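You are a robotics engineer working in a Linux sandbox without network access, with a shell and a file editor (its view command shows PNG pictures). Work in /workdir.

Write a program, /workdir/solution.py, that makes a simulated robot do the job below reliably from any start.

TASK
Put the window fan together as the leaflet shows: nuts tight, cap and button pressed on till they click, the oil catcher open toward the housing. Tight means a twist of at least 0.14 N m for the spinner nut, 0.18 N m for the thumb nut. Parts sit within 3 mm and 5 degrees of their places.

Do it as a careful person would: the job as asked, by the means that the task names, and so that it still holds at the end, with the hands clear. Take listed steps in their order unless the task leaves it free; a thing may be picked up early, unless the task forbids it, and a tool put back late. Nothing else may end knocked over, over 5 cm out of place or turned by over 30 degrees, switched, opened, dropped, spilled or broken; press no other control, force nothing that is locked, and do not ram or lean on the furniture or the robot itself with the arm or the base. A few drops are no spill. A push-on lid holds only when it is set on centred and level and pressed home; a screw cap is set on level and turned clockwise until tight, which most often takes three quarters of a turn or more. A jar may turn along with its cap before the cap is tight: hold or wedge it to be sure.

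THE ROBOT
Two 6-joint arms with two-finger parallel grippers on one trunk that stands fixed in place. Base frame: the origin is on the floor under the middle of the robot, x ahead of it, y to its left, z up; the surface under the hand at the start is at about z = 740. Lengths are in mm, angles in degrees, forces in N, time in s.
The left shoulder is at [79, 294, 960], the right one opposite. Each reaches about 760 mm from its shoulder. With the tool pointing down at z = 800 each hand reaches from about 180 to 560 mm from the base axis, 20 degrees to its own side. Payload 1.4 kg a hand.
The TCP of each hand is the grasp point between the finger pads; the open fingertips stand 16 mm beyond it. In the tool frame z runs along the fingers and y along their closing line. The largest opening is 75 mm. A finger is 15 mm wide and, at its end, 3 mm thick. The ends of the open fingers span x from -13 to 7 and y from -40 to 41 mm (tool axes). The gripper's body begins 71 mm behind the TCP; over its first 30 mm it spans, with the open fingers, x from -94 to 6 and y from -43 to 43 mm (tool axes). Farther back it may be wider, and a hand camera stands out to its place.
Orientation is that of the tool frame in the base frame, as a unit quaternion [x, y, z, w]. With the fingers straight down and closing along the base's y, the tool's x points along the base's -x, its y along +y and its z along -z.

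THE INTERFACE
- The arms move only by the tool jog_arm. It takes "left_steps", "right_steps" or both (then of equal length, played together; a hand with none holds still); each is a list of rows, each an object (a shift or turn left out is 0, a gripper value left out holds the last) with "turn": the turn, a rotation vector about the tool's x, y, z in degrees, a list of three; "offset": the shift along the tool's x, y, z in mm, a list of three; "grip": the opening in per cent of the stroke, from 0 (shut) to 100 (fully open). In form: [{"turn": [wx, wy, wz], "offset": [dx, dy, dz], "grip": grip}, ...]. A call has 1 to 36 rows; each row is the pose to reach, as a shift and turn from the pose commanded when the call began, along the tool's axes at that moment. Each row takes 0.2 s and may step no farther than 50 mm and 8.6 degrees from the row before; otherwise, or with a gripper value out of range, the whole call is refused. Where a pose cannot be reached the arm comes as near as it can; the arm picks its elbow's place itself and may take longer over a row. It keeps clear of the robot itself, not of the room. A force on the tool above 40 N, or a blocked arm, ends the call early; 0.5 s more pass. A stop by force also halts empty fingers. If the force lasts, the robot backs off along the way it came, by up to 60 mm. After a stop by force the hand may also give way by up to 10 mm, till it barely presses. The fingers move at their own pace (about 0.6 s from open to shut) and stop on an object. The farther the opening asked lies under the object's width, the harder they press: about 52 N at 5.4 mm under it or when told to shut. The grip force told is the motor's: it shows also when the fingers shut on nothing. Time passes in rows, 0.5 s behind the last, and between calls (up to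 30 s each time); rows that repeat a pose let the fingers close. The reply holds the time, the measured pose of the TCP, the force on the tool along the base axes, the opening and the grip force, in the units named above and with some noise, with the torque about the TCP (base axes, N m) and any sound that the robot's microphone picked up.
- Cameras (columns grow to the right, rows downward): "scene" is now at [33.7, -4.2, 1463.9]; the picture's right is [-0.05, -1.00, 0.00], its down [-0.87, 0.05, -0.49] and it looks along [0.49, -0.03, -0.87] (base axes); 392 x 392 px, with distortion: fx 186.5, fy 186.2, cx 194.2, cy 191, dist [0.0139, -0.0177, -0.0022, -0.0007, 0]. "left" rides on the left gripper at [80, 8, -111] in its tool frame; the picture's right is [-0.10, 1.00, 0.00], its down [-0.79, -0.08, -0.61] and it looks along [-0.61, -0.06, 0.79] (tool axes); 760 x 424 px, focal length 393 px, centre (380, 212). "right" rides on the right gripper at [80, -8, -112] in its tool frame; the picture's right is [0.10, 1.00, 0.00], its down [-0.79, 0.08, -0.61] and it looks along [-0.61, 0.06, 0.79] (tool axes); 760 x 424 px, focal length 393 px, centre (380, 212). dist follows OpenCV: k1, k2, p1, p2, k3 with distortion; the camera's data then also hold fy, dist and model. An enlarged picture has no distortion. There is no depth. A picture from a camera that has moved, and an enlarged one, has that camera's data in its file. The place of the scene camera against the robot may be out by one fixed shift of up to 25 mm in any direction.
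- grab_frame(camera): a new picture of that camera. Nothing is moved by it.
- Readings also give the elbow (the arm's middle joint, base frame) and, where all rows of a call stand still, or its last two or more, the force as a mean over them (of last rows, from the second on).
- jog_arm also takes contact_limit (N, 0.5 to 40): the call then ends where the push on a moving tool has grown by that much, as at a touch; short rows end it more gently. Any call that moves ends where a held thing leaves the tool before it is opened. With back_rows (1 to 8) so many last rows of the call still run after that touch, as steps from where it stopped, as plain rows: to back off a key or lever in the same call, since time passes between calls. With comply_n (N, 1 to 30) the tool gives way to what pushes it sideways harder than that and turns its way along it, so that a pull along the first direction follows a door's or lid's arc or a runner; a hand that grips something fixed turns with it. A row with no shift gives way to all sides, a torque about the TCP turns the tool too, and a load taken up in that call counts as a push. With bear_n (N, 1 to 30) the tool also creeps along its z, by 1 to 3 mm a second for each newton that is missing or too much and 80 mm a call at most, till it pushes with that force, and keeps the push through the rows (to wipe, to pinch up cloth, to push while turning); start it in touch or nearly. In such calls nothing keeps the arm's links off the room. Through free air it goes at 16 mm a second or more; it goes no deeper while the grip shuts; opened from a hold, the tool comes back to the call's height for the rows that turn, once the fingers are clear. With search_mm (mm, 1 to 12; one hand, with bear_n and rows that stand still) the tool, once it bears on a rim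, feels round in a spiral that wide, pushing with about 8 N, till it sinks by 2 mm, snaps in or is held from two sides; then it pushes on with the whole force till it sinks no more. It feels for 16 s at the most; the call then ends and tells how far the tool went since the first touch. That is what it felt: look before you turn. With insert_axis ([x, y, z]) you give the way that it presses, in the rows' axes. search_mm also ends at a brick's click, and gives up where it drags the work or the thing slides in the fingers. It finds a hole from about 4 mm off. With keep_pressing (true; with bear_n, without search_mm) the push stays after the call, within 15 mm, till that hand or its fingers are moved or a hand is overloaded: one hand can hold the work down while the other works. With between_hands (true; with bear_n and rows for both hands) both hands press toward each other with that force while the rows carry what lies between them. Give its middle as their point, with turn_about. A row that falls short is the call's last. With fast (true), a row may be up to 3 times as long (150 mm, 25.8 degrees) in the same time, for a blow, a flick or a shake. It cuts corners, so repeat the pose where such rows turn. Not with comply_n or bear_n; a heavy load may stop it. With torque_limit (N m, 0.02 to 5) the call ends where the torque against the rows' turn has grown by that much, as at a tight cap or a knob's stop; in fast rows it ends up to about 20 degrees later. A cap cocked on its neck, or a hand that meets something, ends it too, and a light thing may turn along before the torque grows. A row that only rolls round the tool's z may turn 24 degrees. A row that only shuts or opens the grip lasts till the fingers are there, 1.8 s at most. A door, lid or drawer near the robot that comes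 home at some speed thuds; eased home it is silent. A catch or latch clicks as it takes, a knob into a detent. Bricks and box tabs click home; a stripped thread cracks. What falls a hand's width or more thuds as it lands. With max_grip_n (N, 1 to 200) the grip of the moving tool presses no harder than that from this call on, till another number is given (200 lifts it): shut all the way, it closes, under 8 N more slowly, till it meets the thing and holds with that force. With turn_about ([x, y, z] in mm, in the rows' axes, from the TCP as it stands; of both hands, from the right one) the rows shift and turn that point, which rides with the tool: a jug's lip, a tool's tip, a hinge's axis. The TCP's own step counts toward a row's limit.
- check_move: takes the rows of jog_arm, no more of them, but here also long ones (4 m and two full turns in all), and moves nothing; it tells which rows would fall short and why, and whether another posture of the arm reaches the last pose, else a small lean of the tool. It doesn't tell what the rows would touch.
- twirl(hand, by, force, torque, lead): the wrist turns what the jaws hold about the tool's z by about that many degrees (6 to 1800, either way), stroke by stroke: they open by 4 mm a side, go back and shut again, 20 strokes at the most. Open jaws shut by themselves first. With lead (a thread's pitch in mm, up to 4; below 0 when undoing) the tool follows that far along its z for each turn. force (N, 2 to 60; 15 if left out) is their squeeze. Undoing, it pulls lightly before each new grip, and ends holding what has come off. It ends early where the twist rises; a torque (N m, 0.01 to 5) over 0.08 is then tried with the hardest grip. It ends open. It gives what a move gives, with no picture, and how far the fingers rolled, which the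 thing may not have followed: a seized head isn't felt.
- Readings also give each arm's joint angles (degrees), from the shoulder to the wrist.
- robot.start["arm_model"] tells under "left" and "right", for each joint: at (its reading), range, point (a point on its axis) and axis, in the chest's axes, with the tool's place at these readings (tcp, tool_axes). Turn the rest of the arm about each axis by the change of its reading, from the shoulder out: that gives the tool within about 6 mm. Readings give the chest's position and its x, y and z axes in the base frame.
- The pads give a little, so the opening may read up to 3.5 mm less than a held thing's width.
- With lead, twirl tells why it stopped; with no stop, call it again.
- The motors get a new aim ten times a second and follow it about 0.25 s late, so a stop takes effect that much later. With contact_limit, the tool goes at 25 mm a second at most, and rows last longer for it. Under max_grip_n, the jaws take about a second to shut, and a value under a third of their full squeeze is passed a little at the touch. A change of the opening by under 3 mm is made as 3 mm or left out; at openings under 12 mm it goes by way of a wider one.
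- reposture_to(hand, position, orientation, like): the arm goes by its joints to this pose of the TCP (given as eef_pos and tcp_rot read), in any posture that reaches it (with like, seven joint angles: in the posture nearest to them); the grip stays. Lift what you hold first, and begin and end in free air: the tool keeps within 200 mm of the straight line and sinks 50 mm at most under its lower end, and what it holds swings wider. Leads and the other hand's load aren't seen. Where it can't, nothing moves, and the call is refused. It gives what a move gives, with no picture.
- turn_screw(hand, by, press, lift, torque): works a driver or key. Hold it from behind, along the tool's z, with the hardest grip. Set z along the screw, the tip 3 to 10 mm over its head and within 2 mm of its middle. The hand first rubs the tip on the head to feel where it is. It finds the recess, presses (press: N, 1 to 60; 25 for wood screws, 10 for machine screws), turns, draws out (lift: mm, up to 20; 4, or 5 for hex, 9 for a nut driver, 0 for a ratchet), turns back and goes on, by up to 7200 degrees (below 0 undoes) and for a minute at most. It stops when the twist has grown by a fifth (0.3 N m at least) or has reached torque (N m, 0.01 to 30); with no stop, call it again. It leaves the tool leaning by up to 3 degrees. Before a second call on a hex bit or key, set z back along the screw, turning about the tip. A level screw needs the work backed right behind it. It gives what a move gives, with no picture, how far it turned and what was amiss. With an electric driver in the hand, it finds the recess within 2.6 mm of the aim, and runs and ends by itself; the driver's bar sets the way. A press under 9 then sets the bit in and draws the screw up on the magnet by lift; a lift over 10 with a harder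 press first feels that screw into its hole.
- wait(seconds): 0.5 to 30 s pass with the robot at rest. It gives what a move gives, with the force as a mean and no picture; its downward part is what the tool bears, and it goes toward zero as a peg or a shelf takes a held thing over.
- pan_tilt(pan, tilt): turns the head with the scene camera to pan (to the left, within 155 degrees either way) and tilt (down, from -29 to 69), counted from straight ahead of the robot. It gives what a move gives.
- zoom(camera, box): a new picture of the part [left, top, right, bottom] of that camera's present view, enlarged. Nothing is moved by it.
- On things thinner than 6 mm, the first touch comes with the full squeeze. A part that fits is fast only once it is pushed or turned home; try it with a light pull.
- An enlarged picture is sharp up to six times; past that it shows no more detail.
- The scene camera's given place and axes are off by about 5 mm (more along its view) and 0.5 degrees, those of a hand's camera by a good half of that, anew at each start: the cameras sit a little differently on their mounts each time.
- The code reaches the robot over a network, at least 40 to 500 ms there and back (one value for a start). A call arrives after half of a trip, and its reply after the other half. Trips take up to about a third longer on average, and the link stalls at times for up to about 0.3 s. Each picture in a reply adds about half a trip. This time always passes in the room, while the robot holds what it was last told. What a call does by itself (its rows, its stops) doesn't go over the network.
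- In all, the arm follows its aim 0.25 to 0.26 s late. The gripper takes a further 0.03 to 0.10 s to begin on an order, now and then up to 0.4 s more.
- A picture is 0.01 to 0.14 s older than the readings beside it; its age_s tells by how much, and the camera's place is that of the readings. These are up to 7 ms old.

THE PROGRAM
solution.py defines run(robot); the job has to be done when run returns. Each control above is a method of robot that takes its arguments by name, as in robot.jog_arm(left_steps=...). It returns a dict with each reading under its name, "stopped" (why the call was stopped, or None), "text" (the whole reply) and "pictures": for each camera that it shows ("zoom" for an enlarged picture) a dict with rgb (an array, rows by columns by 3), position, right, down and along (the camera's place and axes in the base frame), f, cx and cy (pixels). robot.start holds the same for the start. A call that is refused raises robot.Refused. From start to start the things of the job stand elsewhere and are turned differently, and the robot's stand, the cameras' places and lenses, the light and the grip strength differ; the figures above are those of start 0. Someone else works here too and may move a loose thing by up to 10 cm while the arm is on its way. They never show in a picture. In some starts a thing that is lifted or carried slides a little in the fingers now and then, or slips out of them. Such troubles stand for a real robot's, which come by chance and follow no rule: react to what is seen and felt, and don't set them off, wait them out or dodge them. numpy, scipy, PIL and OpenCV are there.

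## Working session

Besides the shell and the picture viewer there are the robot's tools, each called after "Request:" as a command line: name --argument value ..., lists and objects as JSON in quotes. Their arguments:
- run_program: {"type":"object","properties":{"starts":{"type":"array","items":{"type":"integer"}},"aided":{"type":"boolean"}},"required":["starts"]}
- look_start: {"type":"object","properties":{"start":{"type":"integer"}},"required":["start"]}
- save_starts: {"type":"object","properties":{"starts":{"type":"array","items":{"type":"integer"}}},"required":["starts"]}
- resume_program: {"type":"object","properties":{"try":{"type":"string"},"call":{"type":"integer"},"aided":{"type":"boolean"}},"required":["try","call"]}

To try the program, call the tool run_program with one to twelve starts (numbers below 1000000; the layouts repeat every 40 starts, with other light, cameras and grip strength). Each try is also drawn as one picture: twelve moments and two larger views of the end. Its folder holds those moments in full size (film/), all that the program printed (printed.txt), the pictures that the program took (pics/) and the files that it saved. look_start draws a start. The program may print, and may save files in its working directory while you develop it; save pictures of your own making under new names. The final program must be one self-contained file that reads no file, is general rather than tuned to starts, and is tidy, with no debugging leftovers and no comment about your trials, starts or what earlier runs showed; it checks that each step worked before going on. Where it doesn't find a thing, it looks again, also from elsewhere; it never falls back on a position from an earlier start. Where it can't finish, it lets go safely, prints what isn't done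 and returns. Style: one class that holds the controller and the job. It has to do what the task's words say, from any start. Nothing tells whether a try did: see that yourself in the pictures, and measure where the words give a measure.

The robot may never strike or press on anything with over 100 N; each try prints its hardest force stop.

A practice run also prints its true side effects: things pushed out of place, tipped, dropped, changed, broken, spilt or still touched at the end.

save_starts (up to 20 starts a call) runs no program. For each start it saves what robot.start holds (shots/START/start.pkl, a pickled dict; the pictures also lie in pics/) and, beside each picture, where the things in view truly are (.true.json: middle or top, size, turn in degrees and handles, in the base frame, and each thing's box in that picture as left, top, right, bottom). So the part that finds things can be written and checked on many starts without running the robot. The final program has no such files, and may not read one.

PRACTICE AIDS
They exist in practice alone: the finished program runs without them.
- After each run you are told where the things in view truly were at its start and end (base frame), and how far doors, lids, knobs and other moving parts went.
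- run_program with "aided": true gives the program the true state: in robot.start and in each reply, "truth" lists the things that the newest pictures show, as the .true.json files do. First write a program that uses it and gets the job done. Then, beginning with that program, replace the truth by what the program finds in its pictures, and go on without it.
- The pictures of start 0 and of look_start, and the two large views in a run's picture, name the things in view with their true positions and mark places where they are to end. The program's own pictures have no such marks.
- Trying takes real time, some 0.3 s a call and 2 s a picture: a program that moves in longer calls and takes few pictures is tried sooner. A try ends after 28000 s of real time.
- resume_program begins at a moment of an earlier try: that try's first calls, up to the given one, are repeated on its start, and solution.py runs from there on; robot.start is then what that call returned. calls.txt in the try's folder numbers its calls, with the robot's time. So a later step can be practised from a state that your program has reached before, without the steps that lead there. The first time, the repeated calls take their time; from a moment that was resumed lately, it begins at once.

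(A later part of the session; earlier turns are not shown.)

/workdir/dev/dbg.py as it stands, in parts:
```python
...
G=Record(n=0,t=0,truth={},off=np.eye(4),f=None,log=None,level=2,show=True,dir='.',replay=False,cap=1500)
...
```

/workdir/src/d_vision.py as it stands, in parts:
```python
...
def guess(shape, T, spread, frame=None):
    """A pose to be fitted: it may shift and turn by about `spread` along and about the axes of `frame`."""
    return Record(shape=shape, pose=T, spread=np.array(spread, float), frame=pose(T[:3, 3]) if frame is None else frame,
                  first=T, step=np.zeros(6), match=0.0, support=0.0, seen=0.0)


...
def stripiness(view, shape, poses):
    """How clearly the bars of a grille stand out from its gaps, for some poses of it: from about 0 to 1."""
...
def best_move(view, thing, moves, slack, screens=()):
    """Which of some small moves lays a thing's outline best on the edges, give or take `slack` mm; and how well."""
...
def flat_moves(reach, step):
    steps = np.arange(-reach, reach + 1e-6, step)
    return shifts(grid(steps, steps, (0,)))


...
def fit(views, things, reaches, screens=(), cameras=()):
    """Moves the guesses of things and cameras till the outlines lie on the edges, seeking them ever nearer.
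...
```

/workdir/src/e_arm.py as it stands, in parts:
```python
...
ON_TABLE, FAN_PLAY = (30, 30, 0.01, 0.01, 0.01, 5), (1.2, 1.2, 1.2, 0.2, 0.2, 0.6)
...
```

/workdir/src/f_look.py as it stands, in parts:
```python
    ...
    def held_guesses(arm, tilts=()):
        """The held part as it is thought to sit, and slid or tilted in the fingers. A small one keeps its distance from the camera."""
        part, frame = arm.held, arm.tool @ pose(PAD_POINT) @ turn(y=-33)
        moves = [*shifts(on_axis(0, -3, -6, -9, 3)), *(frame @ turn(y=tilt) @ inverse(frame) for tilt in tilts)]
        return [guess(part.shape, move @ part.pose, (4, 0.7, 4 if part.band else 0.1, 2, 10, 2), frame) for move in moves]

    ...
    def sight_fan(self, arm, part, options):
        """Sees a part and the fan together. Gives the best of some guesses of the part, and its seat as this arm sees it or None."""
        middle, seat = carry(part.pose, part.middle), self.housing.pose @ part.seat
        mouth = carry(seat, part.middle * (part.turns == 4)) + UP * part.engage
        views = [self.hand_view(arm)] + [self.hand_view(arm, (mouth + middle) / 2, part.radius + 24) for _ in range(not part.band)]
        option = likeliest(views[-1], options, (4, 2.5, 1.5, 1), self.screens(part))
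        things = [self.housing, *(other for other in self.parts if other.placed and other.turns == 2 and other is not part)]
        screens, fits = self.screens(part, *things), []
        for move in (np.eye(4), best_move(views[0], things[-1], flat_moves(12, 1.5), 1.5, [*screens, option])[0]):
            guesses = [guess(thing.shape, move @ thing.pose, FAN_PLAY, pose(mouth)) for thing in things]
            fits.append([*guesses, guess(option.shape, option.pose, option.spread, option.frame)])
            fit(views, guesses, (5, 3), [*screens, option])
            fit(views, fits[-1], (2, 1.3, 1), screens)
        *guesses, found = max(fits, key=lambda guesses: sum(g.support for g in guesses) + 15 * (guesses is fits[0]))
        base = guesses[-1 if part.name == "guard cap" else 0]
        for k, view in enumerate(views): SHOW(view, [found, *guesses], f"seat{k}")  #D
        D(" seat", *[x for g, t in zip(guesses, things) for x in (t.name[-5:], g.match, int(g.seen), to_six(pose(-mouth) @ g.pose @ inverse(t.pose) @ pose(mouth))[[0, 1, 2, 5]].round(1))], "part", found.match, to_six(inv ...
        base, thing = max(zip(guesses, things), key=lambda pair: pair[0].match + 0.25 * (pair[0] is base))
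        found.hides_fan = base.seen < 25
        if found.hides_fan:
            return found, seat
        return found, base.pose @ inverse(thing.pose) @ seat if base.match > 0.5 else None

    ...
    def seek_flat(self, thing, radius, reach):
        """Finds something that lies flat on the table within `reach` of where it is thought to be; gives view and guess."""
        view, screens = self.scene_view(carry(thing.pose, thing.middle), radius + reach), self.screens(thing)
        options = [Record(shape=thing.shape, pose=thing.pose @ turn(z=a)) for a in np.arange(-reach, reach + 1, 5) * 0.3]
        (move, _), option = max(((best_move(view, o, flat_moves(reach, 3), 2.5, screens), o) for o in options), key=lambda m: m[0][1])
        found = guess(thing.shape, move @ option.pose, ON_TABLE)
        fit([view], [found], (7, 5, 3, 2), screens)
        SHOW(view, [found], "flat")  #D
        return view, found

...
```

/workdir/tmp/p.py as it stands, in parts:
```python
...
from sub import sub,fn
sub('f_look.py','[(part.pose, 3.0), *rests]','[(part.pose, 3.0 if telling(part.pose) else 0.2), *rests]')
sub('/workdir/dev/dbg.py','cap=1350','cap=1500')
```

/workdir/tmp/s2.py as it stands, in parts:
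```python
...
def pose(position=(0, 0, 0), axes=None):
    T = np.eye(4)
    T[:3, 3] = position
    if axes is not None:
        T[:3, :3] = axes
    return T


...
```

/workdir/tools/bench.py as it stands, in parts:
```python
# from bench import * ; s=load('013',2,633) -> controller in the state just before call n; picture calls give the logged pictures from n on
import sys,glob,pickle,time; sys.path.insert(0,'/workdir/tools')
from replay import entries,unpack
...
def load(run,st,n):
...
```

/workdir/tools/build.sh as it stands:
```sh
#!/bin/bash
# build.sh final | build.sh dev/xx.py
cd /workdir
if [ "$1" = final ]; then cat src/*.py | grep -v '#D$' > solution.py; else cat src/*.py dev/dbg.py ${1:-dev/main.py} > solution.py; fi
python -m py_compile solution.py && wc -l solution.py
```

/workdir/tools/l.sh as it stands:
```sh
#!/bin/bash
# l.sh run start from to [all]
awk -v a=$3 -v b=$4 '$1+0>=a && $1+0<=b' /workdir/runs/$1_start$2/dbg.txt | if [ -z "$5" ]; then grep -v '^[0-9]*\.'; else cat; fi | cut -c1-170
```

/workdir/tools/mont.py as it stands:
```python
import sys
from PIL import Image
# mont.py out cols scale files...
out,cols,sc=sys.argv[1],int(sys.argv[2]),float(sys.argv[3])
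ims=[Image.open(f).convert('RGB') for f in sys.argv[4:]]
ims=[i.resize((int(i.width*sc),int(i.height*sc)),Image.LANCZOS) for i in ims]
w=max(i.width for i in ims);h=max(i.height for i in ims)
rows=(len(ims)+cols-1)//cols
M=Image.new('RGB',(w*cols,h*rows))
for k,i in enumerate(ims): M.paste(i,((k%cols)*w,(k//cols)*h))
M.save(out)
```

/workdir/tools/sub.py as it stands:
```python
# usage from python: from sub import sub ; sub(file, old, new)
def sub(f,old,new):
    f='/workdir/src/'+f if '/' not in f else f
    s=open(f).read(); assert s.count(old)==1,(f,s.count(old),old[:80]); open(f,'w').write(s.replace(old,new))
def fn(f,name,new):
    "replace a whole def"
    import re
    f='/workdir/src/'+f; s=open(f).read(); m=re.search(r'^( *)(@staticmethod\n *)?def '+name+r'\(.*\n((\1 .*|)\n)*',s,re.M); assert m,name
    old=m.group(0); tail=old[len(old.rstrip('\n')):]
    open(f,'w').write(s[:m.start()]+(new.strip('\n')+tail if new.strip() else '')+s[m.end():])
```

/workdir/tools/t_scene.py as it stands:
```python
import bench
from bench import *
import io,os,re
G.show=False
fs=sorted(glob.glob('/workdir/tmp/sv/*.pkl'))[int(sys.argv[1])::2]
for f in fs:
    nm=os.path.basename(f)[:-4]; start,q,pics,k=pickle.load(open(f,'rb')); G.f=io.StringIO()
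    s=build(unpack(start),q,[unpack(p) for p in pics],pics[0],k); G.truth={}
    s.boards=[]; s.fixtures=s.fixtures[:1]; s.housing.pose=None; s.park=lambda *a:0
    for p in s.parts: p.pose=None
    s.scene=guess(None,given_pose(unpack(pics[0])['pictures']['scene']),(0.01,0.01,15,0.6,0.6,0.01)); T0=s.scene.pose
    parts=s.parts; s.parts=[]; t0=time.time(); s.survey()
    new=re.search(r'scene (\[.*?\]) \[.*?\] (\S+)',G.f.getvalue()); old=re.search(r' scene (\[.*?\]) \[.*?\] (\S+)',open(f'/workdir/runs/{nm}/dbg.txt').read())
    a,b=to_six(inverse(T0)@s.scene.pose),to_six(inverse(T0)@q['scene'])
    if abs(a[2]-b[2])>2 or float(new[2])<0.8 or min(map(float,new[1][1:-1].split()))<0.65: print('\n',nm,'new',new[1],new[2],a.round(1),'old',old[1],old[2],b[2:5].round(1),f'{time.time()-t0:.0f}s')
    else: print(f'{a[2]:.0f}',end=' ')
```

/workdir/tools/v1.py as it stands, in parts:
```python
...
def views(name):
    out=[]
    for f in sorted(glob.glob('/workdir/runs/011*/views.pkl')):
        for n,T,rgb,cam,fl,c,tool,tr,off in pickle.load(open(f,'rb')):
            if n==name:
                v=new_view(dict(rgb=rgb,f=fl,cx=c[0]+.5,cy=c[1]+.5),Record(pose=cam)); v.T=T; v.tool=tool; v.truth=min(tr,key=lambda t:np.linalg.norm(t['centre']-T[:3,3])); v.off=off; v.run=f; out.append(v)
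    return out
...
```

View /workdir/tmp/m.jpg

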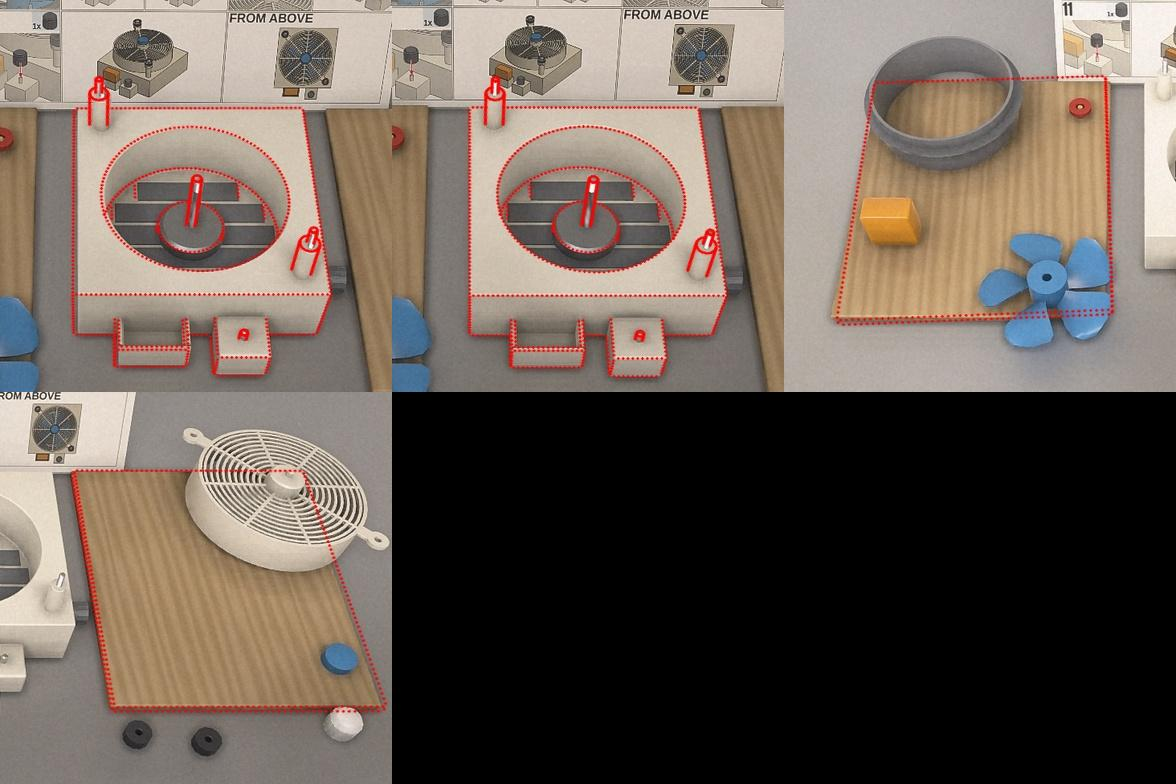

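```bash
cd /workdir && python3 - <<'E'
import sys; sys.path.insert(0,'/workdir/tools')
from sub import *
sub('f_look.py','''        (move, _), option = max(((best_move(view, o, flat_moves(reach, 3), 2.5, screens), o) for o in options), key=lambda m: m[0][1])
        found = guess(thing.shape, move @ option.pose, ON_TABLE)
        fit([view], [found], (7, 5, 3, 2), screens)
''','''        ranked = sorted(((*best_move(view, o, flat_moves(reach, 3), 2.5, screens), o) for o in options), key=lambda m: -m[1])
        options = [guess(thing.shape, move @ option.pose, ON_TABLE) for move, _, option in ranked[:3]]
        for option in options:
            fit([view], [option], (7, 5, 3, 2), screens)
        found = max(options, key=lambda option: option.support)
''')
E
tools/build.sh && cd tools && sed -i 's/abs(a\[2\]-b\[2\])>2/abs(a[2]-b[2])>6/; s/<0.65: print/<0.7: print/' t_scene.py && (timeout 560 python3 t_scene.py 0 > ../tmp/ts0.txt 2>&1 & timeout 560 python3 t_scene.py 1 > ../tmp/ts1.txt 2>&1; wait); head -c 2500 ../tmp/ts0.txt; echo; head -c 2500 ../tmp/ts1.txt
```

```text
2105 solution.py
-18 -10 -16 -16 -17 -21 -29 -8 -14 -16 -15 -11 -12 -9 -19 -7 -16 -25 -20 -11 -9 -8 -10 -6 -13 -13 -18 -18 -8 -19 -13 -13 -5 -9 -11 
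-10 -18 -11 -15 -13 -9 -16 -11 
 018_start12 new [0.64 0.82] 0.87 [  0.   -6.3 -10.8  -0.    0.1  -0. ] old [0.72 0.82] 0.87 [-9.7  0.1  0.1] 6s
-17 -9 -19 -19 -11 -14 -25 -17 -19 -23 -19 -13 -11 -20 -22 -9 -25 -13 -16 -20 -18 -12 -11 -12 -14 
```

```bash
cd /workdir && tools/l.sh 022 59 925 1040 | head -50; echo; tools/l.sh 022 67 495 535; echo; tools/l.sh 022 64 590 612; echo; tools/l.sh 022 82 900 930
```

```text
925 inspect oil catcher 0.83 [510.2 448.8 775.6] tilt 89 dir -173 yaw 97.3
928  gripped 49.10 [-0.3 -0.5 0.7 -0. 0.1 -0. ]
930 held oil catcher 0.81 [0.32 0.24 -0.04 1.42 0.46 0.06] 49.10
936 plan oil catcher 4.66 direct 4.66 pick 1.26 place 2.91 True
936   way right [11. 0. 13.] -95 [36. 31. 117. 40. -8. 80.] [58. 58. 62. 62. 6. -111.]
942 inspect oil catcher 0.84 [258.3 -61.3 764.2] tilt 89 dir 134 yaw 44.4
946  gripped 49.40 [0.5 0.9 -0.5 -0.1 0.1 0.2]
948 held oil catcher 0.89 [-0.15 -0.12 -1.8 -2.33 0.21 0.42] 49.40
949 watch 0.90 [456.9 34. 804.5] tilt 0 dir 135 yaw -102.7
954  seat using 0.47 222 [7.2 -3.2 -0.6 0.2] guard 0.56 95 [7.7 -3.1 0.4 0.1] part 0.84 [0.1 0.1 -0.1 0.6 0.2 0.1]
954 TROUBLE the fan isn't where it was
975 watch 0.88 [456.8 33.6 804.5] tilt 0 dir 134 yaw -102.8
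975 look right 3.52 [16. 19. 122. 49. -38. -74.]
978 inspect oil catcher 0.88 [259.7 -65.8 767.1] tilt 90 dir 134 yaw 44.2
978 plan oil catcher 5.39 direct 5.39 pick 1.01 place 2.91 True
978   way right [11. 0. 13.] -95 [38. 28. 120. 38. -3. 82.] [58. 58. 62. 62. 6. -111.]
981 inspect oil catcher 0.88 [259.6 -61.6 766.8] tilt 90 dir 135 yaw 44.5
987  gripped 49.40 [-1.3 1.1 0.4 -0.1 -0. 0.1]
989 held oil catcher 0.88 [-0.19 0.07 0.7 -0.64 0.66 0.25] 49.40
990 watch 0.88 [456.9 33.9 804.5] tilt 0 dir 134 yaw -102.7
995  seat using 0.47 242 [6.4 -3.4 -0.2 -0.1] guard 0.57 93 [8.1 -3.4 0.5 0.1] part 0.86 [0.1 0. -0.1 0.4 0.3 0.1]
995 TROUBLE the fan isn't where it was
1016 watch 0.86 [456.8 33.6 804.5] tilt 0 dir 133 yaw -102.8
1016 look right 3.54 [16. 19. 122. 49. -38. -74.]
1019 inspect oil catcher 0.89 [260.3 -65.5 767. ] tilt 90 dir 134 yaw 44.0
1019 plan oil catcher 6.36 direct 6.36 pick 1.01 place 2.91 True
1019   way right [11. 0. 13.] -105 [33. 31. 118. 38. -13. 77.] [61. 56. 69. 54. 16. -108.]
1022 inspect oil catcher 0.88 [260.8 -61.5 764.6] tilt 90 dir 134 yaw 44.2
1025  gripped 49.10 [0.3 0.7 0.8 -0.1 -0. 0.2]
1027 held oil catcher 0.87 [-0.06 -0.1 0.4 0.16 0.33 0.3 ] 49.10
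1028 watch 0.89 [456.9 33.8 804.5] tilt 0 dir 134 yaw -102.7
1033  seat using 0.82 233 [1.6 -1.8 -0.4 -0.4] guard 0.96 150 [2.1 -1.8 -0.5 -0.4] part 0.88 [0.2 0.1 -0.1 -0.4 0.3 0. ]
1039  seat using 0.84 181 [-0.4 0.1 0.1 -0. ] guard 0.94 130 [0.2 -0.1 -0.4 -0.1] part 0.86 [-0.2 0.1 -0. -0.4 -0.9 -0. ]

497 watch 0.89 [ 461.4 -138.3 804.5] tilt 0 dir 175 yaw -89.6
497 plan fan guard 8.73 direct 8.73 pick 5.11 place 1.49 True
497   way right [0. 0. 50.] 40 [-15. 70. 41. 28. -2. -1.] [25. 21. 114. 8. 15. 21.]
501 inspect fan guard 0.84 [ 691.4 -463.1 779.5] tilt 0 dir 87 yaw 77.1
505  gripped 39.00 [-0.9 0.5 1.5 -0. -0.4 0. ]
506   LIFT 0 6.99
508 held fan guard 0.80 [-0.82 0.14 0.98 -0.09 -0.26 -0.01] 39.00
509 watch 0.89 [ 461.4 -138.4 804.5] tilt 0 dir 174 yaw -89.6
509 TIGHT travel -8.93 [17.53 0.4 ]
510 TEXT ['stopped in row 4 (right hand): the held thing left the tool; the commanded pose is now the measured one']
512 TROUBLE the arm was stopped on its way
525 watch 0.89 [ 461.4 -138.4 804.5] tilt 0 dir 174 yaw -89.6
525 plan fan guard 9.13 direct 9.13 pick 5.49 place 1.49 True
525   way right [0. 0. 50.] 40 [-14. 70. 43. 28. 6. 8.] [26. 22. 111. 12. 22. 31.]
529 inspect fan guard 0.82 [ 689.8 -458.8 780.3] tilt 0 dir 109 yaw 77.7
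533  gripped 38.40 [1.4 0. 0.5 0.1 0.2 -0.1]
535 held fan guard 0.79 [0.16 0.16 0.28 0.16 0.11 -0.03] 38.40

596 TEXT ['stopped in row 10 (left hand): the torque grew by the amount asked; the commanded pose is now the measured one']
605 TROUBLE the hand doesn't get to its place
607 stroke left 11 35.01
611  seat using 0.95 72 [1.7 -0.2 -1.4 -0.4] guard 0.89 320 [1.5 -0.9 -1.5 -0.2] part 0.92 [0.2 0.2 -5.7 0.1 0.2 -0. ]
611  gap [-0.4 -0. -0.4] 0.43 

900   lower 3.93 5.28 [-1.1 0. 5.3 -0. -0. -0.1] 
901   lower 1 1.26 [-0.6 0.1 1.3 -0.1 -0.2 -0.1] 
902   press 8 [-1.9 -0.6 2. -0.3 -0.6 -0.1] [0.0, 0.0, 5.6]
903 TEXT ['heard: snap']
903   press 16 [-3.4 -0.5 5. -0.5 -1.2 0.1] [1.9, -1.9, 15.3]
903   on -4.22 2.93 
908  seat using 0.97 56 [-0.2 -1. 0.1 -0.4] guard 0.89 411 [0.1 -1. -0.8 -0.4] part 0.92 [1.1 1.2 4.4 3.5 -1.2 0. ]
908  gap [0.8 0.9 2.2] 2.72 
908 DONE guard cap  t 1752.10
908 look left 3.05 [28. 4. 144. -10. 4. -19.]
911 inspect oil catcher 0.65 [470.3 474.7 769.7] tilt 86 dir 58 yaw -32.2
911 plan oil catcher 6.26 direct 6.26 pick 1.25 place 2.90 True
911   way left [-11. 0. 13.] 125 [19. 32. 117. -4. -23. -31.] [-44. 20. 130. 2. -25. -41.]
914 inspect oil catcher 0.75 [470.9 475. 772.7] tilt 87 dir 55 yaw -35.4
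917  gripped 53.80 [-0.9 0.5 -1.1 0. -0.1 0.3]
917 TROUBLE the fingers missed it
929 watch 0.96 [456.4 41.7 804.5] tilt 0 dir -164 yaw -85.8
929 look left 3.05 [9. 23. 106. 33. -24. -12.]
```

```bash
cd /workdir && python3 tools/mont.py tmp/m.jpg 2 1 runs/022_start59/o0954_seat*.jpg runs/022_start59/o1033_seat*.jpg
```

```text
(no output)
```

View /workdir/tmp/m.jpg

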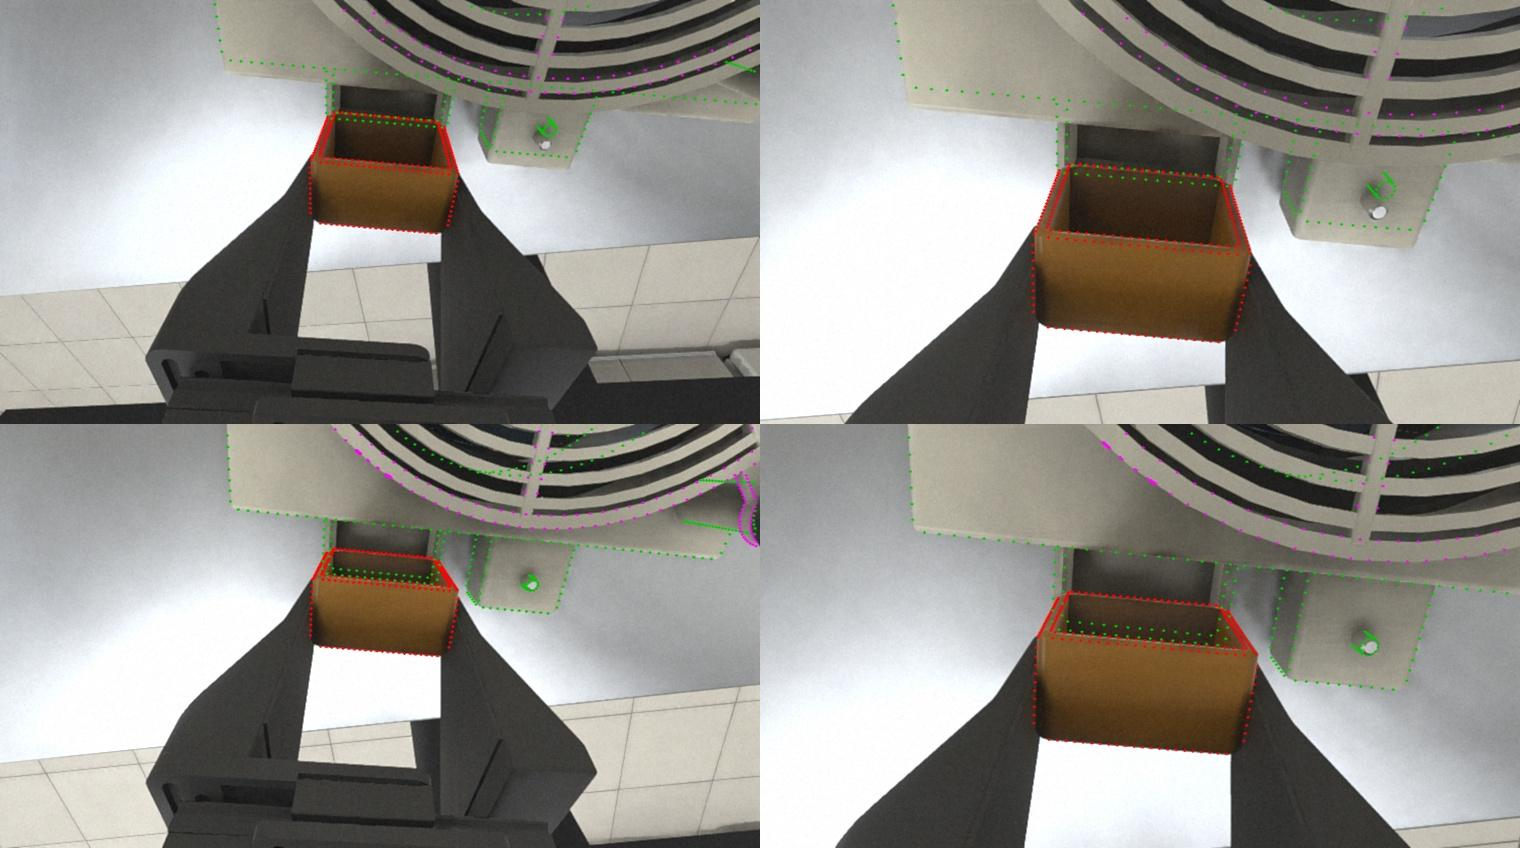

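```bash
cd /workdir/tools && cat t_aim2.py; cat > t_one.py <<'E'
import bench
from bench import *
G.show=False
for n in (953,994):
    s=load('022',59,n); arm=[a for a in s.arms if a.held][0]
    oldfit=bench.fit
    def f(views,things,reaches,*a,**k):
        oldfit(views,things,reaches,*a,**k)
        if len(things)==3: print([(round(t.support),round(t.match,2),t.pose[:3,3].round(1)) for t in things], stripiness(views[0],things[1].shape,things[1].pose[None]))
    bench.fit=f
    s.sight_fan(arm,arm.held,s.held_guesses(arm)); bench.fit=oldfit
E
python3 t_one.py
```

```text
# offline: sight_fan with a held part, under two scorings of likeliest
import bench
from bench import *
import re,io
run=sys.argv[1]; G.f=io.StringIO(); G.show=False; rows=[]
def mk(power):
    def likeliest(view, options, reaches, screens):
        for option in options:
            fit([view], [option], reaches, screens)
        return lock_on_bars(view, max(options, key=lambda option: option.support * option.match**power * (1.1 if option is options[0] else 1.0)), screens)
    return likeliest
for st in sys.argv[2:]:
    d=f'/workdir/runs/{run}_start{st}'; want={}; done=0
    for l in open(d+'/dbg.txt'):
        if ' DONE ' in l: done+=1
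        if '  seat ' in l: want[int(l.split()[0])-(not fan_parts()[done].band)]=[]
    S=list(snaps(d)); over=None
    for k,(name,kw,r) in enumerate(entries(d)):
        if k==0: start=unpack(r)
        elif name=='grab_frame' and kw['camera']=='scene': over=r
        for n in (k,k-1):
            if n in want and name in('zoom','grab_frame'): want[n].append(r)
    for n,pics in want.items():
        q=[x for x in S if x['n']<=n][-1]
        if not any(a['held'] for a in q['arms']): continue
        es=[]
        for p in (0,1):
            bench.likeliest=mk(p); s=build(start,q,[unpack(r) for r in pics],over,n); arm=[a for a in s.arms if a.held][0]; part=arm.held
            held,seat=s.sight_fan(arm,part,s.held_guesses(arm))
            es.append(np.r_[carry(held.pose,part.middle)-carry(part.pose,part.middle),held.match])
        if np.abs(es[0]-es[1])[:3].max()>0.7: print(st,n,part.name,es[0].round(2),es[1].round(2),flush=True)
[(56, np.float64(0.88), array([478.2,  27.1, 744.1])), (-5, np.float64(0.3), array([478.6,  32.1, 806.2])), (102, np.float64(0.84), array([346.7,  98.7, 819.5]))] [0.]
[(10, np.float64(0.47), array([484.8,  26.5, 744.3])), (59, np.float64(0.56), array([485.2,  26.4, 807.5])), (102, np.float64(0.84), array([346.7,  98.7, 819.5]))] [0.22]
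953  seat using 0.47 222 [7.2 -3.2 -0.6 0.2] guard 0.56 95 [7.7 -3.1 0.4 0.1] part 0.84 [0.1 0.1 -0.1 0.6 0.2 0.1]
[(61, np.float64(0.9), array([478.7,  26.5, 744.5])), (1, np.float64(0.36), array([479.1,  31.6, 806.3])), (102, np.float64(0.86), array([346.3,  99.4, 820.7]))] [0.03]
[(13, np.float64(0.47), array([483.7,  25.8, 744.6])), (66, np.float64(0.57), array([485.6,  26. , 807.5])), (102, np.float64(0.86), array([346.3,  99.4, 820.7]))] [0.25]
994  seat using 0.47 242 [6.4 -3.4 -0.2 -0.1] guard 0.57 93 [8.1 -3.4 0.5 0.1] part 0.86 [0.1 0. -0.1 0.4 0.3 0.1]
```

```bash
cd /workdir && python3 - <<'E'
import sys; sys.path.insert(0,'/workdir/tools')
from sub import *
sub('f_look.py','sum(g.support for g in guesses) + 15','sum(g.support * g.match for g in guesses) + 15')
E
tools/build.sh && (cd tools; python3 t_one.py | grep seat); cp solution.py old/sol023.py; cp -r src old/src023; ls tmp/STOP; df -h /workdir | tail -1
```

```text
2105 solution.py
953  seat using 0.88 179 [1.3 -1.6 -0.5 -0.3] guard 0.30 117 [0.4 1.4 -0.8 0.7] part 0.84 [0.1 0.1 -0.1 0.6 0.2 0.1]
994  seat using 0.90 186 [1.7 -2.2 -0.3 -0.2] guard 0.36 114 [0.9 1. -0.6 0.7] part 0.86 [0.1 0. -0.1 0.4 0.3 0.1]
/dev/vda        252G   15G   67G  18% /
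ls: cannot access 'tmp/STOP': No such file or directory
```

Request:
run_program --starts '[56,83,84,85,86,87,88,89,90,91,92,93]'

```text
start 56: the program ran to its end; ended at 1717 s after 935 calls; force stops 0; side effects: none; picture: runs/023_start56/film.png
truly, at the start (base frame, mm): window fan housing middle [554.0, 47.0, 799.0], turned -92.0 degrees; grease ring middle [727.0, 370.0, 776.0], turned -171.0 degrees; fan wheel middle [394.0, 271.0, 764.0], turned 172.0 degrees; red washer middle [680.0, 214.0, 760.0], turned -89.0 degrees; fan guard middle [686.0, -304.0, 780.0], turned 8.0 degrees; oil catcher middle [492.0, 441.0, 775.0], turned 38.0 degrees; spinner nut middle [493.0, -307.0, 763.0], turned 5.0 degrees; thumb nut middle [354.0, -226.0, 748.0], turned 129.0 degrees; thumb nut middle [464.0, -362.0, 758.0], turned -134.0 degrees; guard cap middle [363.0, -163.0, 746.0], turned 83.0 degrees; speed button middle [486.0, -183.0, 760.0], turned -109.0 degrees; fan wheel board middle [569.0, 318.0, 751.0], turned -89.0 degrees; red lacquer tray middle [434.0, -685.0, 749.0], turned -90.0 degrees; fan guard board middle [575.0, -252.0, 745.0], turned -89.0 degrees
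truly, at the end (base frame, mm): window fan housing middle [456.0, 36.0, 799.0], turned -94.0 degrees; grease ring middle [477.0, 34.0, 796.0], turned 175.0 degrees; fan wheel middle [478.0, 36.0, 793.0], turned 33.0 degrees; fan guard middle [477.0, 34.0, 837.0], turned 86.0 degrees; oil catcher middle [362.0, 83.0, 775.0], turned -94.0 degrees; spinner nut middle [477.0, 34.0, 826.0], turned 98.0 degrees; thumb nut middle [566.0, 111.0, 854.0], turned -172.0 degrees; thumb nut middle [388.0, -42.0, 854.0], turned -41.0 degrees; guard cap middle [477.0, 34.0, 867.0], turned -71.0 degrees; speed button middle [346.0, 9.0, 786.0], turned -73.0 degrees
The fan is put together.

start 83: the program ran to its end; ended at 1794 s after 887 calls; force stops 0; side effects: none; picture: runs/023_start83/film.png
truly, at the start (base frame, mm): window fan housing middle [558.0, -53.0, 799.0], turned -88.0 degrees; brass spacer middle [312.0, 348.0, 746.0], turned 73.0 degrees; grease ring middle [673.0, 355.0, 774.0], turned -74.0 degrees; fan wheel middle [350.0, 189.0, 759.0], turned 159.0 degrees; red washer middle [674.0, 133.0, 760.0], turned -90.0 degrees; fan guard middle [621.0, -313.0, 780.0], turned -90.0 degrees; oil catcher middle [515.0, 179.0, 775.0], turned 99.0 degrees; spinner nut middle [412.0, -204.0, 763.0], turned -12.0 degrees; thumb nut middle [340.0, -243.0, 748.0], turned -1.0 degrees; thumb nut middle [467.0, -400.0, 758.0], turned 31.0 degrees; guard cap middle [356.0, -450.0, 746.0], turned -122.0 degrees; speed button middle [451.0, -278.0, 760.0], turned -70.0 degrees; fan wheel board middle [563.0, 237.0, 751.0], turned -90.0 degrees; fan guard board middle [566.0, -333.0, 745.0], turned -90.0 degrees
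truly, at the end (base frame, mm): window fan housing middle [459.0, -49.0, 799.0], turned -87.0 degrees; grease ring middle [479.0, -49.0, 796.0], turned -117.0 degrees; fan wheel middle [478.0, -48.0, 793.0], turned 119.0 degrees; fan guard middle [480.0, -48.0, 837.0], turned -87.0 degrees; oil catcher middle [360.0, -14.0, 775.0], turned -87.0 degrees; spinner nut middle [480.0, -48.0, 826.0], turned 101.0 degrees; thumb nut middle [558.0, 39.0, 854.0], turned 30.0 degrees; thumb nut middle [401.0, -135.0, 854.0], turned 61.0 degrees; guard cap middle [480.0, -48.0, 867.0], turned -99.0 degrees; speed button middle [353.0, -89.0, 786.0], turned 144.0 degrees
The fan is put together.

start 84: the program ran to its end; ended at 1906 s after 863 calls; force stops 0; side effects: none; picture: runs/023_start84/film.png
truly, at the start (base frame, mm): window fan housing middle [563.0, -4.0, 799.0], turned -86.0 degrees; brass spacer middle [422.0, 413.0, 756.0], turned -54.0 degrees; grease ring middle [630.0, 439.0, 775.0], turned 15.0 degrees; fan wheel middle [495.0, 197.0, 765.0], turned 93.0 degrees; red washer middle [674.0, 185.0, 760.0], turned -90.0 degrees; fan guard middle [608.0, -306.0, 780.0], turned 92.0 degrees; oil catcher middle [365.0, 222.0, 765.0], turned 63.0 degrees; spinner nut middle [425.0, -158.0, 763.0], turned -178.0 degrees; thumb nut middle [342.0, -303.0, 748.0], turned -79.0 degrees; thumb nut middle [468.0, -201.0, 758.0], turned -90.0 degrees; guard cap middle [422.0, -385.0, 756.0], turned -176.0 degrees; speed button middle [371.0, -182.0, 750.0], turned -1.0 degrees; fan wheel board middle [564.0, 290.0, 751.0], turned -90.0 degrees; fan guard board middle [564.0, -280.0, 745.0], turned -90.0 degrees; red lacquer tray middle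 [434.0, -735.0, 749.0], turned -90.0 degrees
truly, at the end (base frame, mm): window fan housing middle [451.0, 3.0, 799.0], turned -87.0 degrees; grease ring middle [472.0, 3.0, 796.0], turned -27.0 degrees; fan wheel middle [472.0, 3.0, 793.0], turned -133.0 degrees; fan guard middle [472.0, 4.0, 837.0], turned 93.0 degrees; oil catcher middle [351.0, 38.0, 775.0], turned -88.0 degrees; spinner nut middle [472.0, 4.0, 826.0], turned -106.0 degrees; thumb nut middle [551.0, 91.0, 854.0], turned -86.0 degrees; thumb nut middle [392.0, -83.0, 854.0], turned 38.0 degrees; guard cap middle [472.0, 4.0, 867.0], turned -154.0 degrees; speed button middle [344.0, -37.0, 786.0], turned 160.0 degrees
The fan is put together.

start 85: the program ran to its end; ended at 1964 s after 1017 calls; force stops 0; side effects: none; picture: runs/023_start85/film.png
truly, at the start (base frame, mm): window fan housing middle [568.0, -130.0, 799.0], turned -91.0 degrees; brass spacer middle [277.0, 51.0, 746.0], turned 39.0 degrees; grease ring middle [694.0, 208.0, 776.0], turned 165.0 degrees; fan wheel middle [444.0, 89.0, 765.0], turned 0.0 degrees; red washer middle [674.0, 35.0, 760.0], turned -90.0 degrees; fan guard middle [619.0, -410.0, 780.0], turned -90.0 degrees; oil catcher middle [414.0, 265.0, 775.0], turned 45.0 degrees; spinner nut middle [481.0, -280.0, 759.0], turned -103.0 degrees; thumb nut middle [353.0, -441.0, 748.0], turned 89.0 degrees; thumb nut middle [514.0, -554.0, 758.0], turned -75.0 degrees; guard cap middle [447.0, -393.0, 756.0], turned -60.0 degrees; speed button middle [359.0, -324.0, 750.0], turned -90.0 degrees; fan wheel board middle [564.0, 140.0, 751.0], turned -90.0 degrees; fan guard board middle [564.0, -430.0, 745.0], turned -90.0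 degrees
truly, at the end (base frame, mm): window fan housing middle [454.0, -139.0, 799.0], turned -91.0 degrees; grease ring middle [475.0, -141.0, 796.0], turned 117.0 degrees; fan wheel middle [476.0, -139.0, 793.0], turned -7.0 degrees; red washer middle [475.0, -139.0, 810.0], turned -131.0 degrees; fan guard middle [476.0, -140.0, 837.0], turned -91.0 degrees; oil catcher middle [357.0, -98.0, 775.0], turned -91.0 degrees; spinner nut middle [475.0, -139.0, 826.0], turned 154.0 degrees; thumb nut middle [559.0, -58.0, 854.0], turned 80.0 degrees; thumb nut middle [391.0, -221.0, 854.0], turned 103.0 degrees; guard cap middle [476.0, -140.0, 867.0], turned 119.0 degrees; speed button middle [345.0, -173.0, 786.0], turned 81.0 degrees
The fan is put together.

start 86: the program ran to its end; ended at 1751 s after 963 calls; force stops 0; side effects: none; picture: runs/023_start86/film.png
truly, at the start (base frame, mm): window fan housing middle [553.0, 12.0, 799.0], turned -87.0 degrees; brass spacer middle [413.0, 404.0, 756.0], turned -31.0 degrees; grease ring middle [661.0, 381.0, 776.0], turned -131.0 degrees; fan wheel middle [421.0, 233.0, 765.0], turned 160.0 degrees; red washer middle [672.0, 204.0, 760.0], turned -89.0 degrees; fan guard middle [637.0, -337.0, 780.0], turned -178.0 degrees; oil catcher middle [494.0, 391.0, 775.0], turned -89.0 degrees; spinner nut middle [405.0, -286.0, 763.0], turned 31.0 degrees; thumb nut middle [371.0, -153.0, 748.0], turned 70.0 degrees; thumb nut middle [342.0, -369.0, 748.0], turned 32.0 degrees; guard cap middle [490.0, -286.0, 756.0], turned 130.0 degrees; speed button middle [340.0, -213.0, 750.0], turned -170.0 degrees; fan wheel board middle [560.0, 307.0, 751.0], turned -89.0 degrees; fan guard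 board middle [568.0, -263.0, 745.0], turned -89.0 degrees
truly, at the end (base frame, mm): window fan housing middle [443.0, 20.0, 799.0], turned -87.0 degrees; grease ring middle [465.0, 20.0, 796.0], turned -163.0 degrees; fan wheel middle [463.0, 22.0, 793.0], turned 74.0 degrees; fan guard middle [463.0, 21.0, 837.0], turned -87.0 degrees; oil catcher middle [343.0, 54.0, 775.0], turned -87.0 degrees; spinner nut middle [464.0, 21.0, 826.0], turned 44.0 degrees; thumb nut middle [542.0, 108.0, 854.0], turned 128.0 degrees; thumb nut middle [385.0, -66.0, 854.0], turned 112.0 degrees; guard cap middle [463.0, 21.0, 867.0], turned -167.0 degrees; speed button middle [337.0, -21.0, 786.0], turned 11.0 degrees
The fan is put together.

start 87: the program ran to its end; ended at 1750 s after 890 calls; force stops 0; side effects: none; picture: runs/023_start87/film.png
truly, at the start (base frame, mm): window fan housing middle [550.0, -77.0, 799.0], turned 87.0 degrees; brass spacer middle [274.0, 183.0, 746.0], turned 14.0 degrees; grease ring middle [629.0, 230.0, 776.0], turned -90.0 degrees; fan wheel middle [477.0, 131.0, 765.0], turned -90.0 degrees; red washer middle [674.0, 85.0, 760.0], turned -90.0 degrees; fan guard middle [619.0, -360.0, 780.0], turned -90.0 degrees; oil catcher middle [365.0, 56.0, 765.0], turned -167.0 degrees; spinner nut middle [409.0, -230.0, 759.0], turned -11.0 degrees; thumb nut middle [493.0, -442.0, 758.0], turned 1.0 degrees; thumb nut middle [375.0, -444.0, 753.0], turned -86.0 degrees; guard cap middle [323.0, -351.0, 746.0], turned 66.0 degrees; speed button middle [493.0, -383.0, 760.0], turned 150.0 degrees; fan guard board middle [564.0, -380.0, 745.0], turned -90.0 degrees; fan wheel board middle [564.0, 190.0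, 751.0], turned -90.0 degrees
truly, at the end (base frame, mm): window fan housing middle [377.0, -93.0, 799.0], turned 81.0 degrees; grease ring middle [357.0, -91.0, 796.0], turned -156.0 degrees; fan wheel middle [355.0, -88.0, 793.0], turned 72.0 degrees; red washer middle [356.0, -89.0, 810.0], turned -169.0 degrees; fan guard middle [357.0, -89.0, 837.0], turned -99.0 degrees; oil catcher middle [468.0, -148.0, 775.0], turned 81.0 degrees; spinner nut middle [356.0, -90.0, 826.0], turned 58.0 degrees; thumb nut middle [262.0, -159.0, 854.0], turned -28.0 degrees; thumb nut middle [451.0, -20.0, 854.0], turned -162.0 degrees; guard cap middle [357.0, -89.0, 867.0], turned 58.0 degrees; speed button middle [489.0, -75.0, 786.0], turned -168.0 degrees
The fan is put together.

start 88: the program ran to its end; ended at 2040 s after 1141 calls; force stops 0; side effects: none; picture: runs/023_start88/film.png
truly, at the start (base frame, mm): window fan housing middle [648.0, -34.0, 799.0], turned -88.0 degrees; brass spacer middle [523.0, 365.0, 756.0], turned 77.0 degrees; grease ring middle [771.0, 343.0, 776.0], turned 140.0 degrees; fan wheel middle [444.0, 207.0, 759.0], turned -141.0 degrees; red washer middle [776.0, 155.0, 760.0], turned -90.0 degrees; fan guard middle [723.0, -290.0, 780.0], turned -90.0 degrees; oil catcher middle [469.0, 358.0, 765.0], turned -129.0 degrees; spinner nut middle [482.0, -314.0, 753.0], turned -68.0 degrees; thumb nut middle [455.0, -231.0, 748.0], turned 90.0 degrees; thumb nut middle [450.0, -399.0, 748.0], turned 102.0 degrees; guard cap middle [546.0, -459.0, 753.0], turned -23.0 degrees; speed button middle [575.0, -229.0, 760.0], turned 170.0 degrees
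truly, at the end (base frame, mm): window fan housing middle [464.0, -24.0, 799.0], turned -78.0 degrees; grease ring middle [485.0, -21.0, 796.0], turned 75.0 degrees; fan wheel middle [484.0, -21.0, 793.0], turned -174.0 degrees; fan guard middle [485.0, -21.0, 837.0], turned -78.0 degrees; oil catcher middle [361.0, -7.0, 775.0], turned -78.0 degrees; spinner nut middle [485.0, -20.0, 826.0], turned 4.0 degrees; thumb nut middle [421.0, -119.0, 854.0], turned 144.0 degrees; thumb nut middle [549.0, 79.0, 854.0], turned -174.0 degrees; guard cap middle [485.0, -21.0, 867.0], turned 76.0 degrees; speed button middle [366.0, -81.0, 786.0], turned -148.0 degrees
The fan is put together.

start 89: the program ran to its end; ended at 1664 s after 801 calls; force stops 0; side effects: none; picture: runs/023_start89/film.png
truly, at the start (base frame, mm): window fan housing middle [553.0, -158.0, 799.0], turned -95.0 degrees; brass spacer middle [511.0, 61.0, 756.0], turned -61.0 degrees; grease ring middle [669.0, 215.0, 776.0], turned 172.0 degrees; fan wheel middle [363.0, 64.0, 761.0], turned -84.0 degrees; red washer middle [674.0, 35.0, 760.0], turned -90.0 degrees; fan guard middle [619.0, -410.0, 780.0], turned -90.0 degrees; oil catcher middle [354.0, 204.0, 753.0], turned -75.0 degrees; spinner nut middle [483.0, -395.0, 763.0], turned -146.0 degrees; thumb nut middle [381.0, -286.0, 748.0], turned 156.0 degrees; guard cap middle [324.0, -319.0, 746.0], turned 177.0 degrees; speed button middle [357.0, -454.0, 750.0], turned -11.0 degrees; fan guard board middle [564.0, -430.0, 745.0], turned -90.0 degrees; fan wheel board middle [564.0, 140.0, 751.0], turned -90.0 degrees
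truly, at the end (base frame, mm): window fan housing middle [468.0, -144.0, 799.0], turned -94.0 degrees; brass spacer middle [490.0, -145.0, 772.0], turned -85.0 degrees; grease ring middle [488.0, -145.0, 796.0], turned 141.0 degrees; fan wheel middle [490.0, -143.0, 793.0], turned 50.0 degrees; red washer middle [490.0, -145.0, 810.0], turned -135.0 degrees; fan guard middle [490.0, -145.0, 837.0], turned -94.0 degrees; oil catcher middle [374.0, -97.0, 775.0], turned -93.0 degrees; spinner nut middle [489.0, -145.0, 826.0], turned 81.0 degrees; thumb nut middle [578.0, -68.0, 854.0], turned 177.0 degrees; thumb nut middle [401.0, -222.0, 854.0], turned -93.0 degrees; guard cap middle [490.0, -145.0, 867.0], turned -7.0 degrees; speed button middle [358.0, -172.0, 786.0], turned 155.0 degrees
The fan is put together.

start 90: the program ran to its end; ended at 1746 s after 860 calls; force stops 0; side effects: none; picture: runs/023_start90/film.png
truly, at the start (base frame, mm): window fan housing middle [541.0, -155.0, 799.0], turned 88.0 degrees; brass spacer middle [477.0, 194.0, 756.0], turned 64.0 degrees; grease ring middle [735.0, 187.0, 775.0], turned 179.0 degrees; fan wheel middle [477.0, 81.0, 765.0], turned -90.0 degrees; red washer middle [674.0, 35.0, 760.0], turned -90.0 degrees; fan guard middle [660.0, -506.0, 780.0], turned 16.0 degrees; oil catcher middle [355.0, 54.0, 765.0], turned 34.0 degrees; spinner nut middle [454.0, -444.0, 763.0], turned -174.0 degrees; thumb nut middle [378.0, -353.0, 748.0], turned -12.0 degrees; thumb nut middle [360.0, -301.0, 748.0], turned 2.0 degrees; guard cap middle [417.0, -576.0, 754.0], turned -4.0 degrees; speed button middle [352.0, -496.0, 750.0], turned 151.0 degrees; fan wheel board middle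 [564.0, 140.0, 751.0], turned -90.0 degrees; fan guard board middle [564.0, -430.0, 745.0], turned -90.0 degrees
truly, at the end (base frame, mm): window fan housing middle [390.0, -144.0, 799.0], turned 91.0 degrees; grease ring middle [370.0, -144.0, 796.0], turned 107.0 degrees; fan wheel middle [368.0, -143.0, 793.0], turned 91.0 degrees; red washer middle [369.0, -144.0, 810.0], turned -179.0 degrees; fan guard middle [368.0, -144.0, 837.0], turned 91.0 degrees; oil catcher middle [489.0, -182.0, 775.0], turned 92.0 degrees; spinner nut middle [369.0, -144.0, 826.0], turned -111.0 degrees; thumb nut middle [450.0, -60.0, 854.0], turned 24.0 degrees; thumb nut middle [287.0, -228.0, 854.0], turned 130.0 degrees; guard cap middle [368.0, -144.0, 867.0], turned 116.0 degrees; speed button middle [497.0, -107.0, 786.0], turned 136.0 degrees
The fan is put together.

start 91: the program ran to its end; ended at 1743 s after 967 calls; force stops 0; side effects: none; picture: runs/023_start91/film.png
truly, at the start (base frame, mm): window fan housing middle [602.0, -100.0, 799.0], turned -90.0 degrees; brass spacer middle [554.0, 256.0, 756.0], turned 66.0 degrees; grease ring middle [750.0, 256.0, 776.0], turned 21.0 degrees; fan wheel middle [418.0, 196.0, 761.0], turned -30.0 degrees; red washer middle [724.0, 85.0, 760.0], turned -90.0 degrees; fan guard middle [669.0, -360.0, 780.0], turned -90.0 degrees; oil catcher middle [420.0, 336.0, 765.0], turned 72.0 degrees; spinner nut middle [390.0, -287.0, 753.0], turned 88.0 degrees; thumb nut middle [406.0, -497.0, 748.0], turned 64.0 degrees; thumb nut middle [498.0, -321.0, 758.0], turned 150.0 degrees; guard cap middle [409.0, -380.0, 746.0], turned 104.0 degrees; speed button middle [534.0, -259.0, 760.0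], turned 174.0 degrees; fan wheel board middle [614.0, 190.0, 751.0], turned -90.0 degrees
truly, at the end (base frame, mm): window fan housing middle [471.0, -93.0, 799.0], turned -90.0 degrees; grease ring middle [492.0, -94.0, 796.0], turned -27.0 degrees; fan wheel middle [493.0, -95.0, 793.0], turned -87.0 degrees; red washer middle [492.0, -93.0, 810.0], turned -121.0 degrees; fan guard middle [493.0, -94.0, 837.0], turned -90.0 degrees; oil catcher middle [373.0, -54.0, 775.0], turned -89.0 degrees; spinner nut middle [492.0, -93.0, 826.0], turned 98.0 degrees; thumb nut middle [574.0, -10.0, 854.0], turned -178.0 degrees; thumb nut middle [410.0, -177.0, 854.0], turned -64.0 degrees; guard cap middle [493.0, -94.0, 867.0], turned -34.0 degrees; speed button middle [363.0, -129.0, 786.0], turned 34.0 degrees
The fan is put together.

start 92: the program ran to its end; ended at 1788 s after 935 calls; force stops 0; side effects: none; picture: runs/023_start92/film.png
truly, at the start (base frame, mm): window fan housing middle [544.0, -95.0, 799.0], turned -90.0 degrees; brass spacer middle [315.0, 287.0, 746.0], turned 21.0 degrees; grease ring middle [656.0, 267.0, 776.0], turned 117.0 degrees; fan wheel middle [412.0, 139.0, 765.0], turned 142.0 degrees; red washer middle [672.0, 100.0, 760.0], turned -88.0 degrees; fan guard middle [659.0, -463.0, 780.0], turned 81.0 degrees; oil catcher middle [438.0, 331.0, 775.0], turned -25.0 degrees; spinner nut middle [366.0, -322.0, 753.0], turned 86.0 degrees; thumb nut middle [358.0, -274.0, 748.0], turned 102.0 degrees; thumb nut middle [510.0, -397.0, 758.0], turned 171.0 degrees; guard cap middle [427.0, -524.0, 753.0], turned -111.0 degrees; speed button middle [450.0, -261.0, 760.0], turned 84.0 degrees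; fan wheel board middle [558.0, 201.0, 751.0], turned -88.0 degrees; fan guard board middle [579.0, -369.0, 745.0], turned -88.0 degrees
truly, at the end (base frame, mm): window fan housing middle [445.0, -84.0, 799.0], turned -91.0 degrees; grease ring middle [465.0, -84.0, 796.0], turned 78.0 degrees; fan wheel middle [464.0, -84.0, 793.0], turned 108.0 degrees; fan guard middle [466.0, -84.0, 837.0], turned 89.0 degrees; oil catcher middle [347.0, -42.0, 775.0], turned -91.0 degrees; spinner nut middle [466.0, -84.0, 826.0], turned 5.0 degrees; thumb nut middle [550.0, -3.0, 854.0], turned 64.0 degrees; thumb nut middle [381.0, -165.0, 854.0], turned -35.0 degrees; guard cap middle [466.0, -84.0, 867.0], turned 6.0 degrees; speed button middle [336.0, -117.0, 786.0], turned -128.0 degrees
The fan is put together.

start 93: the program ran to its end; ended at 2101 s after 967 calls; force stops 0; side effects: none; picture: runs/023_start93/film.png
truly, at the start (base frame, mm): window fan housing middle [544.0, -95.0, 799.0], turned -90.0 degrees; brass spacer middle [410.0, 288.0, 756.0], turned -80.0 degrees; grease ring middle [659.0, 316.0, 775.0], turned 162.0 degrees; fan wheel middle [415.0, 123.0, 765.0], turned 33.0 degrees; red washer middle [674.0, 85.0, 760.0], turned -90.0 degrees; fan guard middle [637.0, -455.0, 780.0], turned -1.0 degrees; oil catcher middle [497.0, 374.0, 753.0], turned -9.0 degrees; spinner nut middle [505.0, -440.0, 763.0], turned 111.0 degrees; thumb nut middle [377.0, -277.0, 748.0], turned -54.0 degrees; thumb nut middle [451.0, -229.0, 752.0], turned -152.0 degrees; guard cap middle [401.0, -498.0, 756.0], turned 140.0 degrees; speed button middle [348.0, -435.0, 750.0], turned 142.0 degrees; fan wheel board middle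 [564.0, 190.0, 751.0], turned -90.0 degrees; fan guard board middle [564.0, -380.0, 745.0], turned -90.0 degrees
truly, at the end (base frame, mm): window fan housing middle [465.0, -94.0, 799.0], turned -90.0 degrees; grease ring middle [486.0, -94.0, 796.0], turned 114.0 degrees; fan wheel middle [487.0, -92.0, 793.0], turned 13.0 degrees; fan guard middle [487.0, -93.0, 837.0], turned 90.0 degrees; oil catcher middle [368.0, -54.0, 775.0], turned -91.0 degrees; spinner nut middle [486.0, -94.0, 826.0], turned -168.0 degrees; thumb nut middle [569.0, -11.0, 854.0], turned 9.0 degrees; thumb nut middle [403.0, -177.0, 854.0], turned 176.0 degrees; guard cap middle [487.0, -93.0, 867.0], turned 10.0 degrees; speed button middle [357.0, -129.0, 786.0], turned -37.0 degrees
The fan is put together.
```

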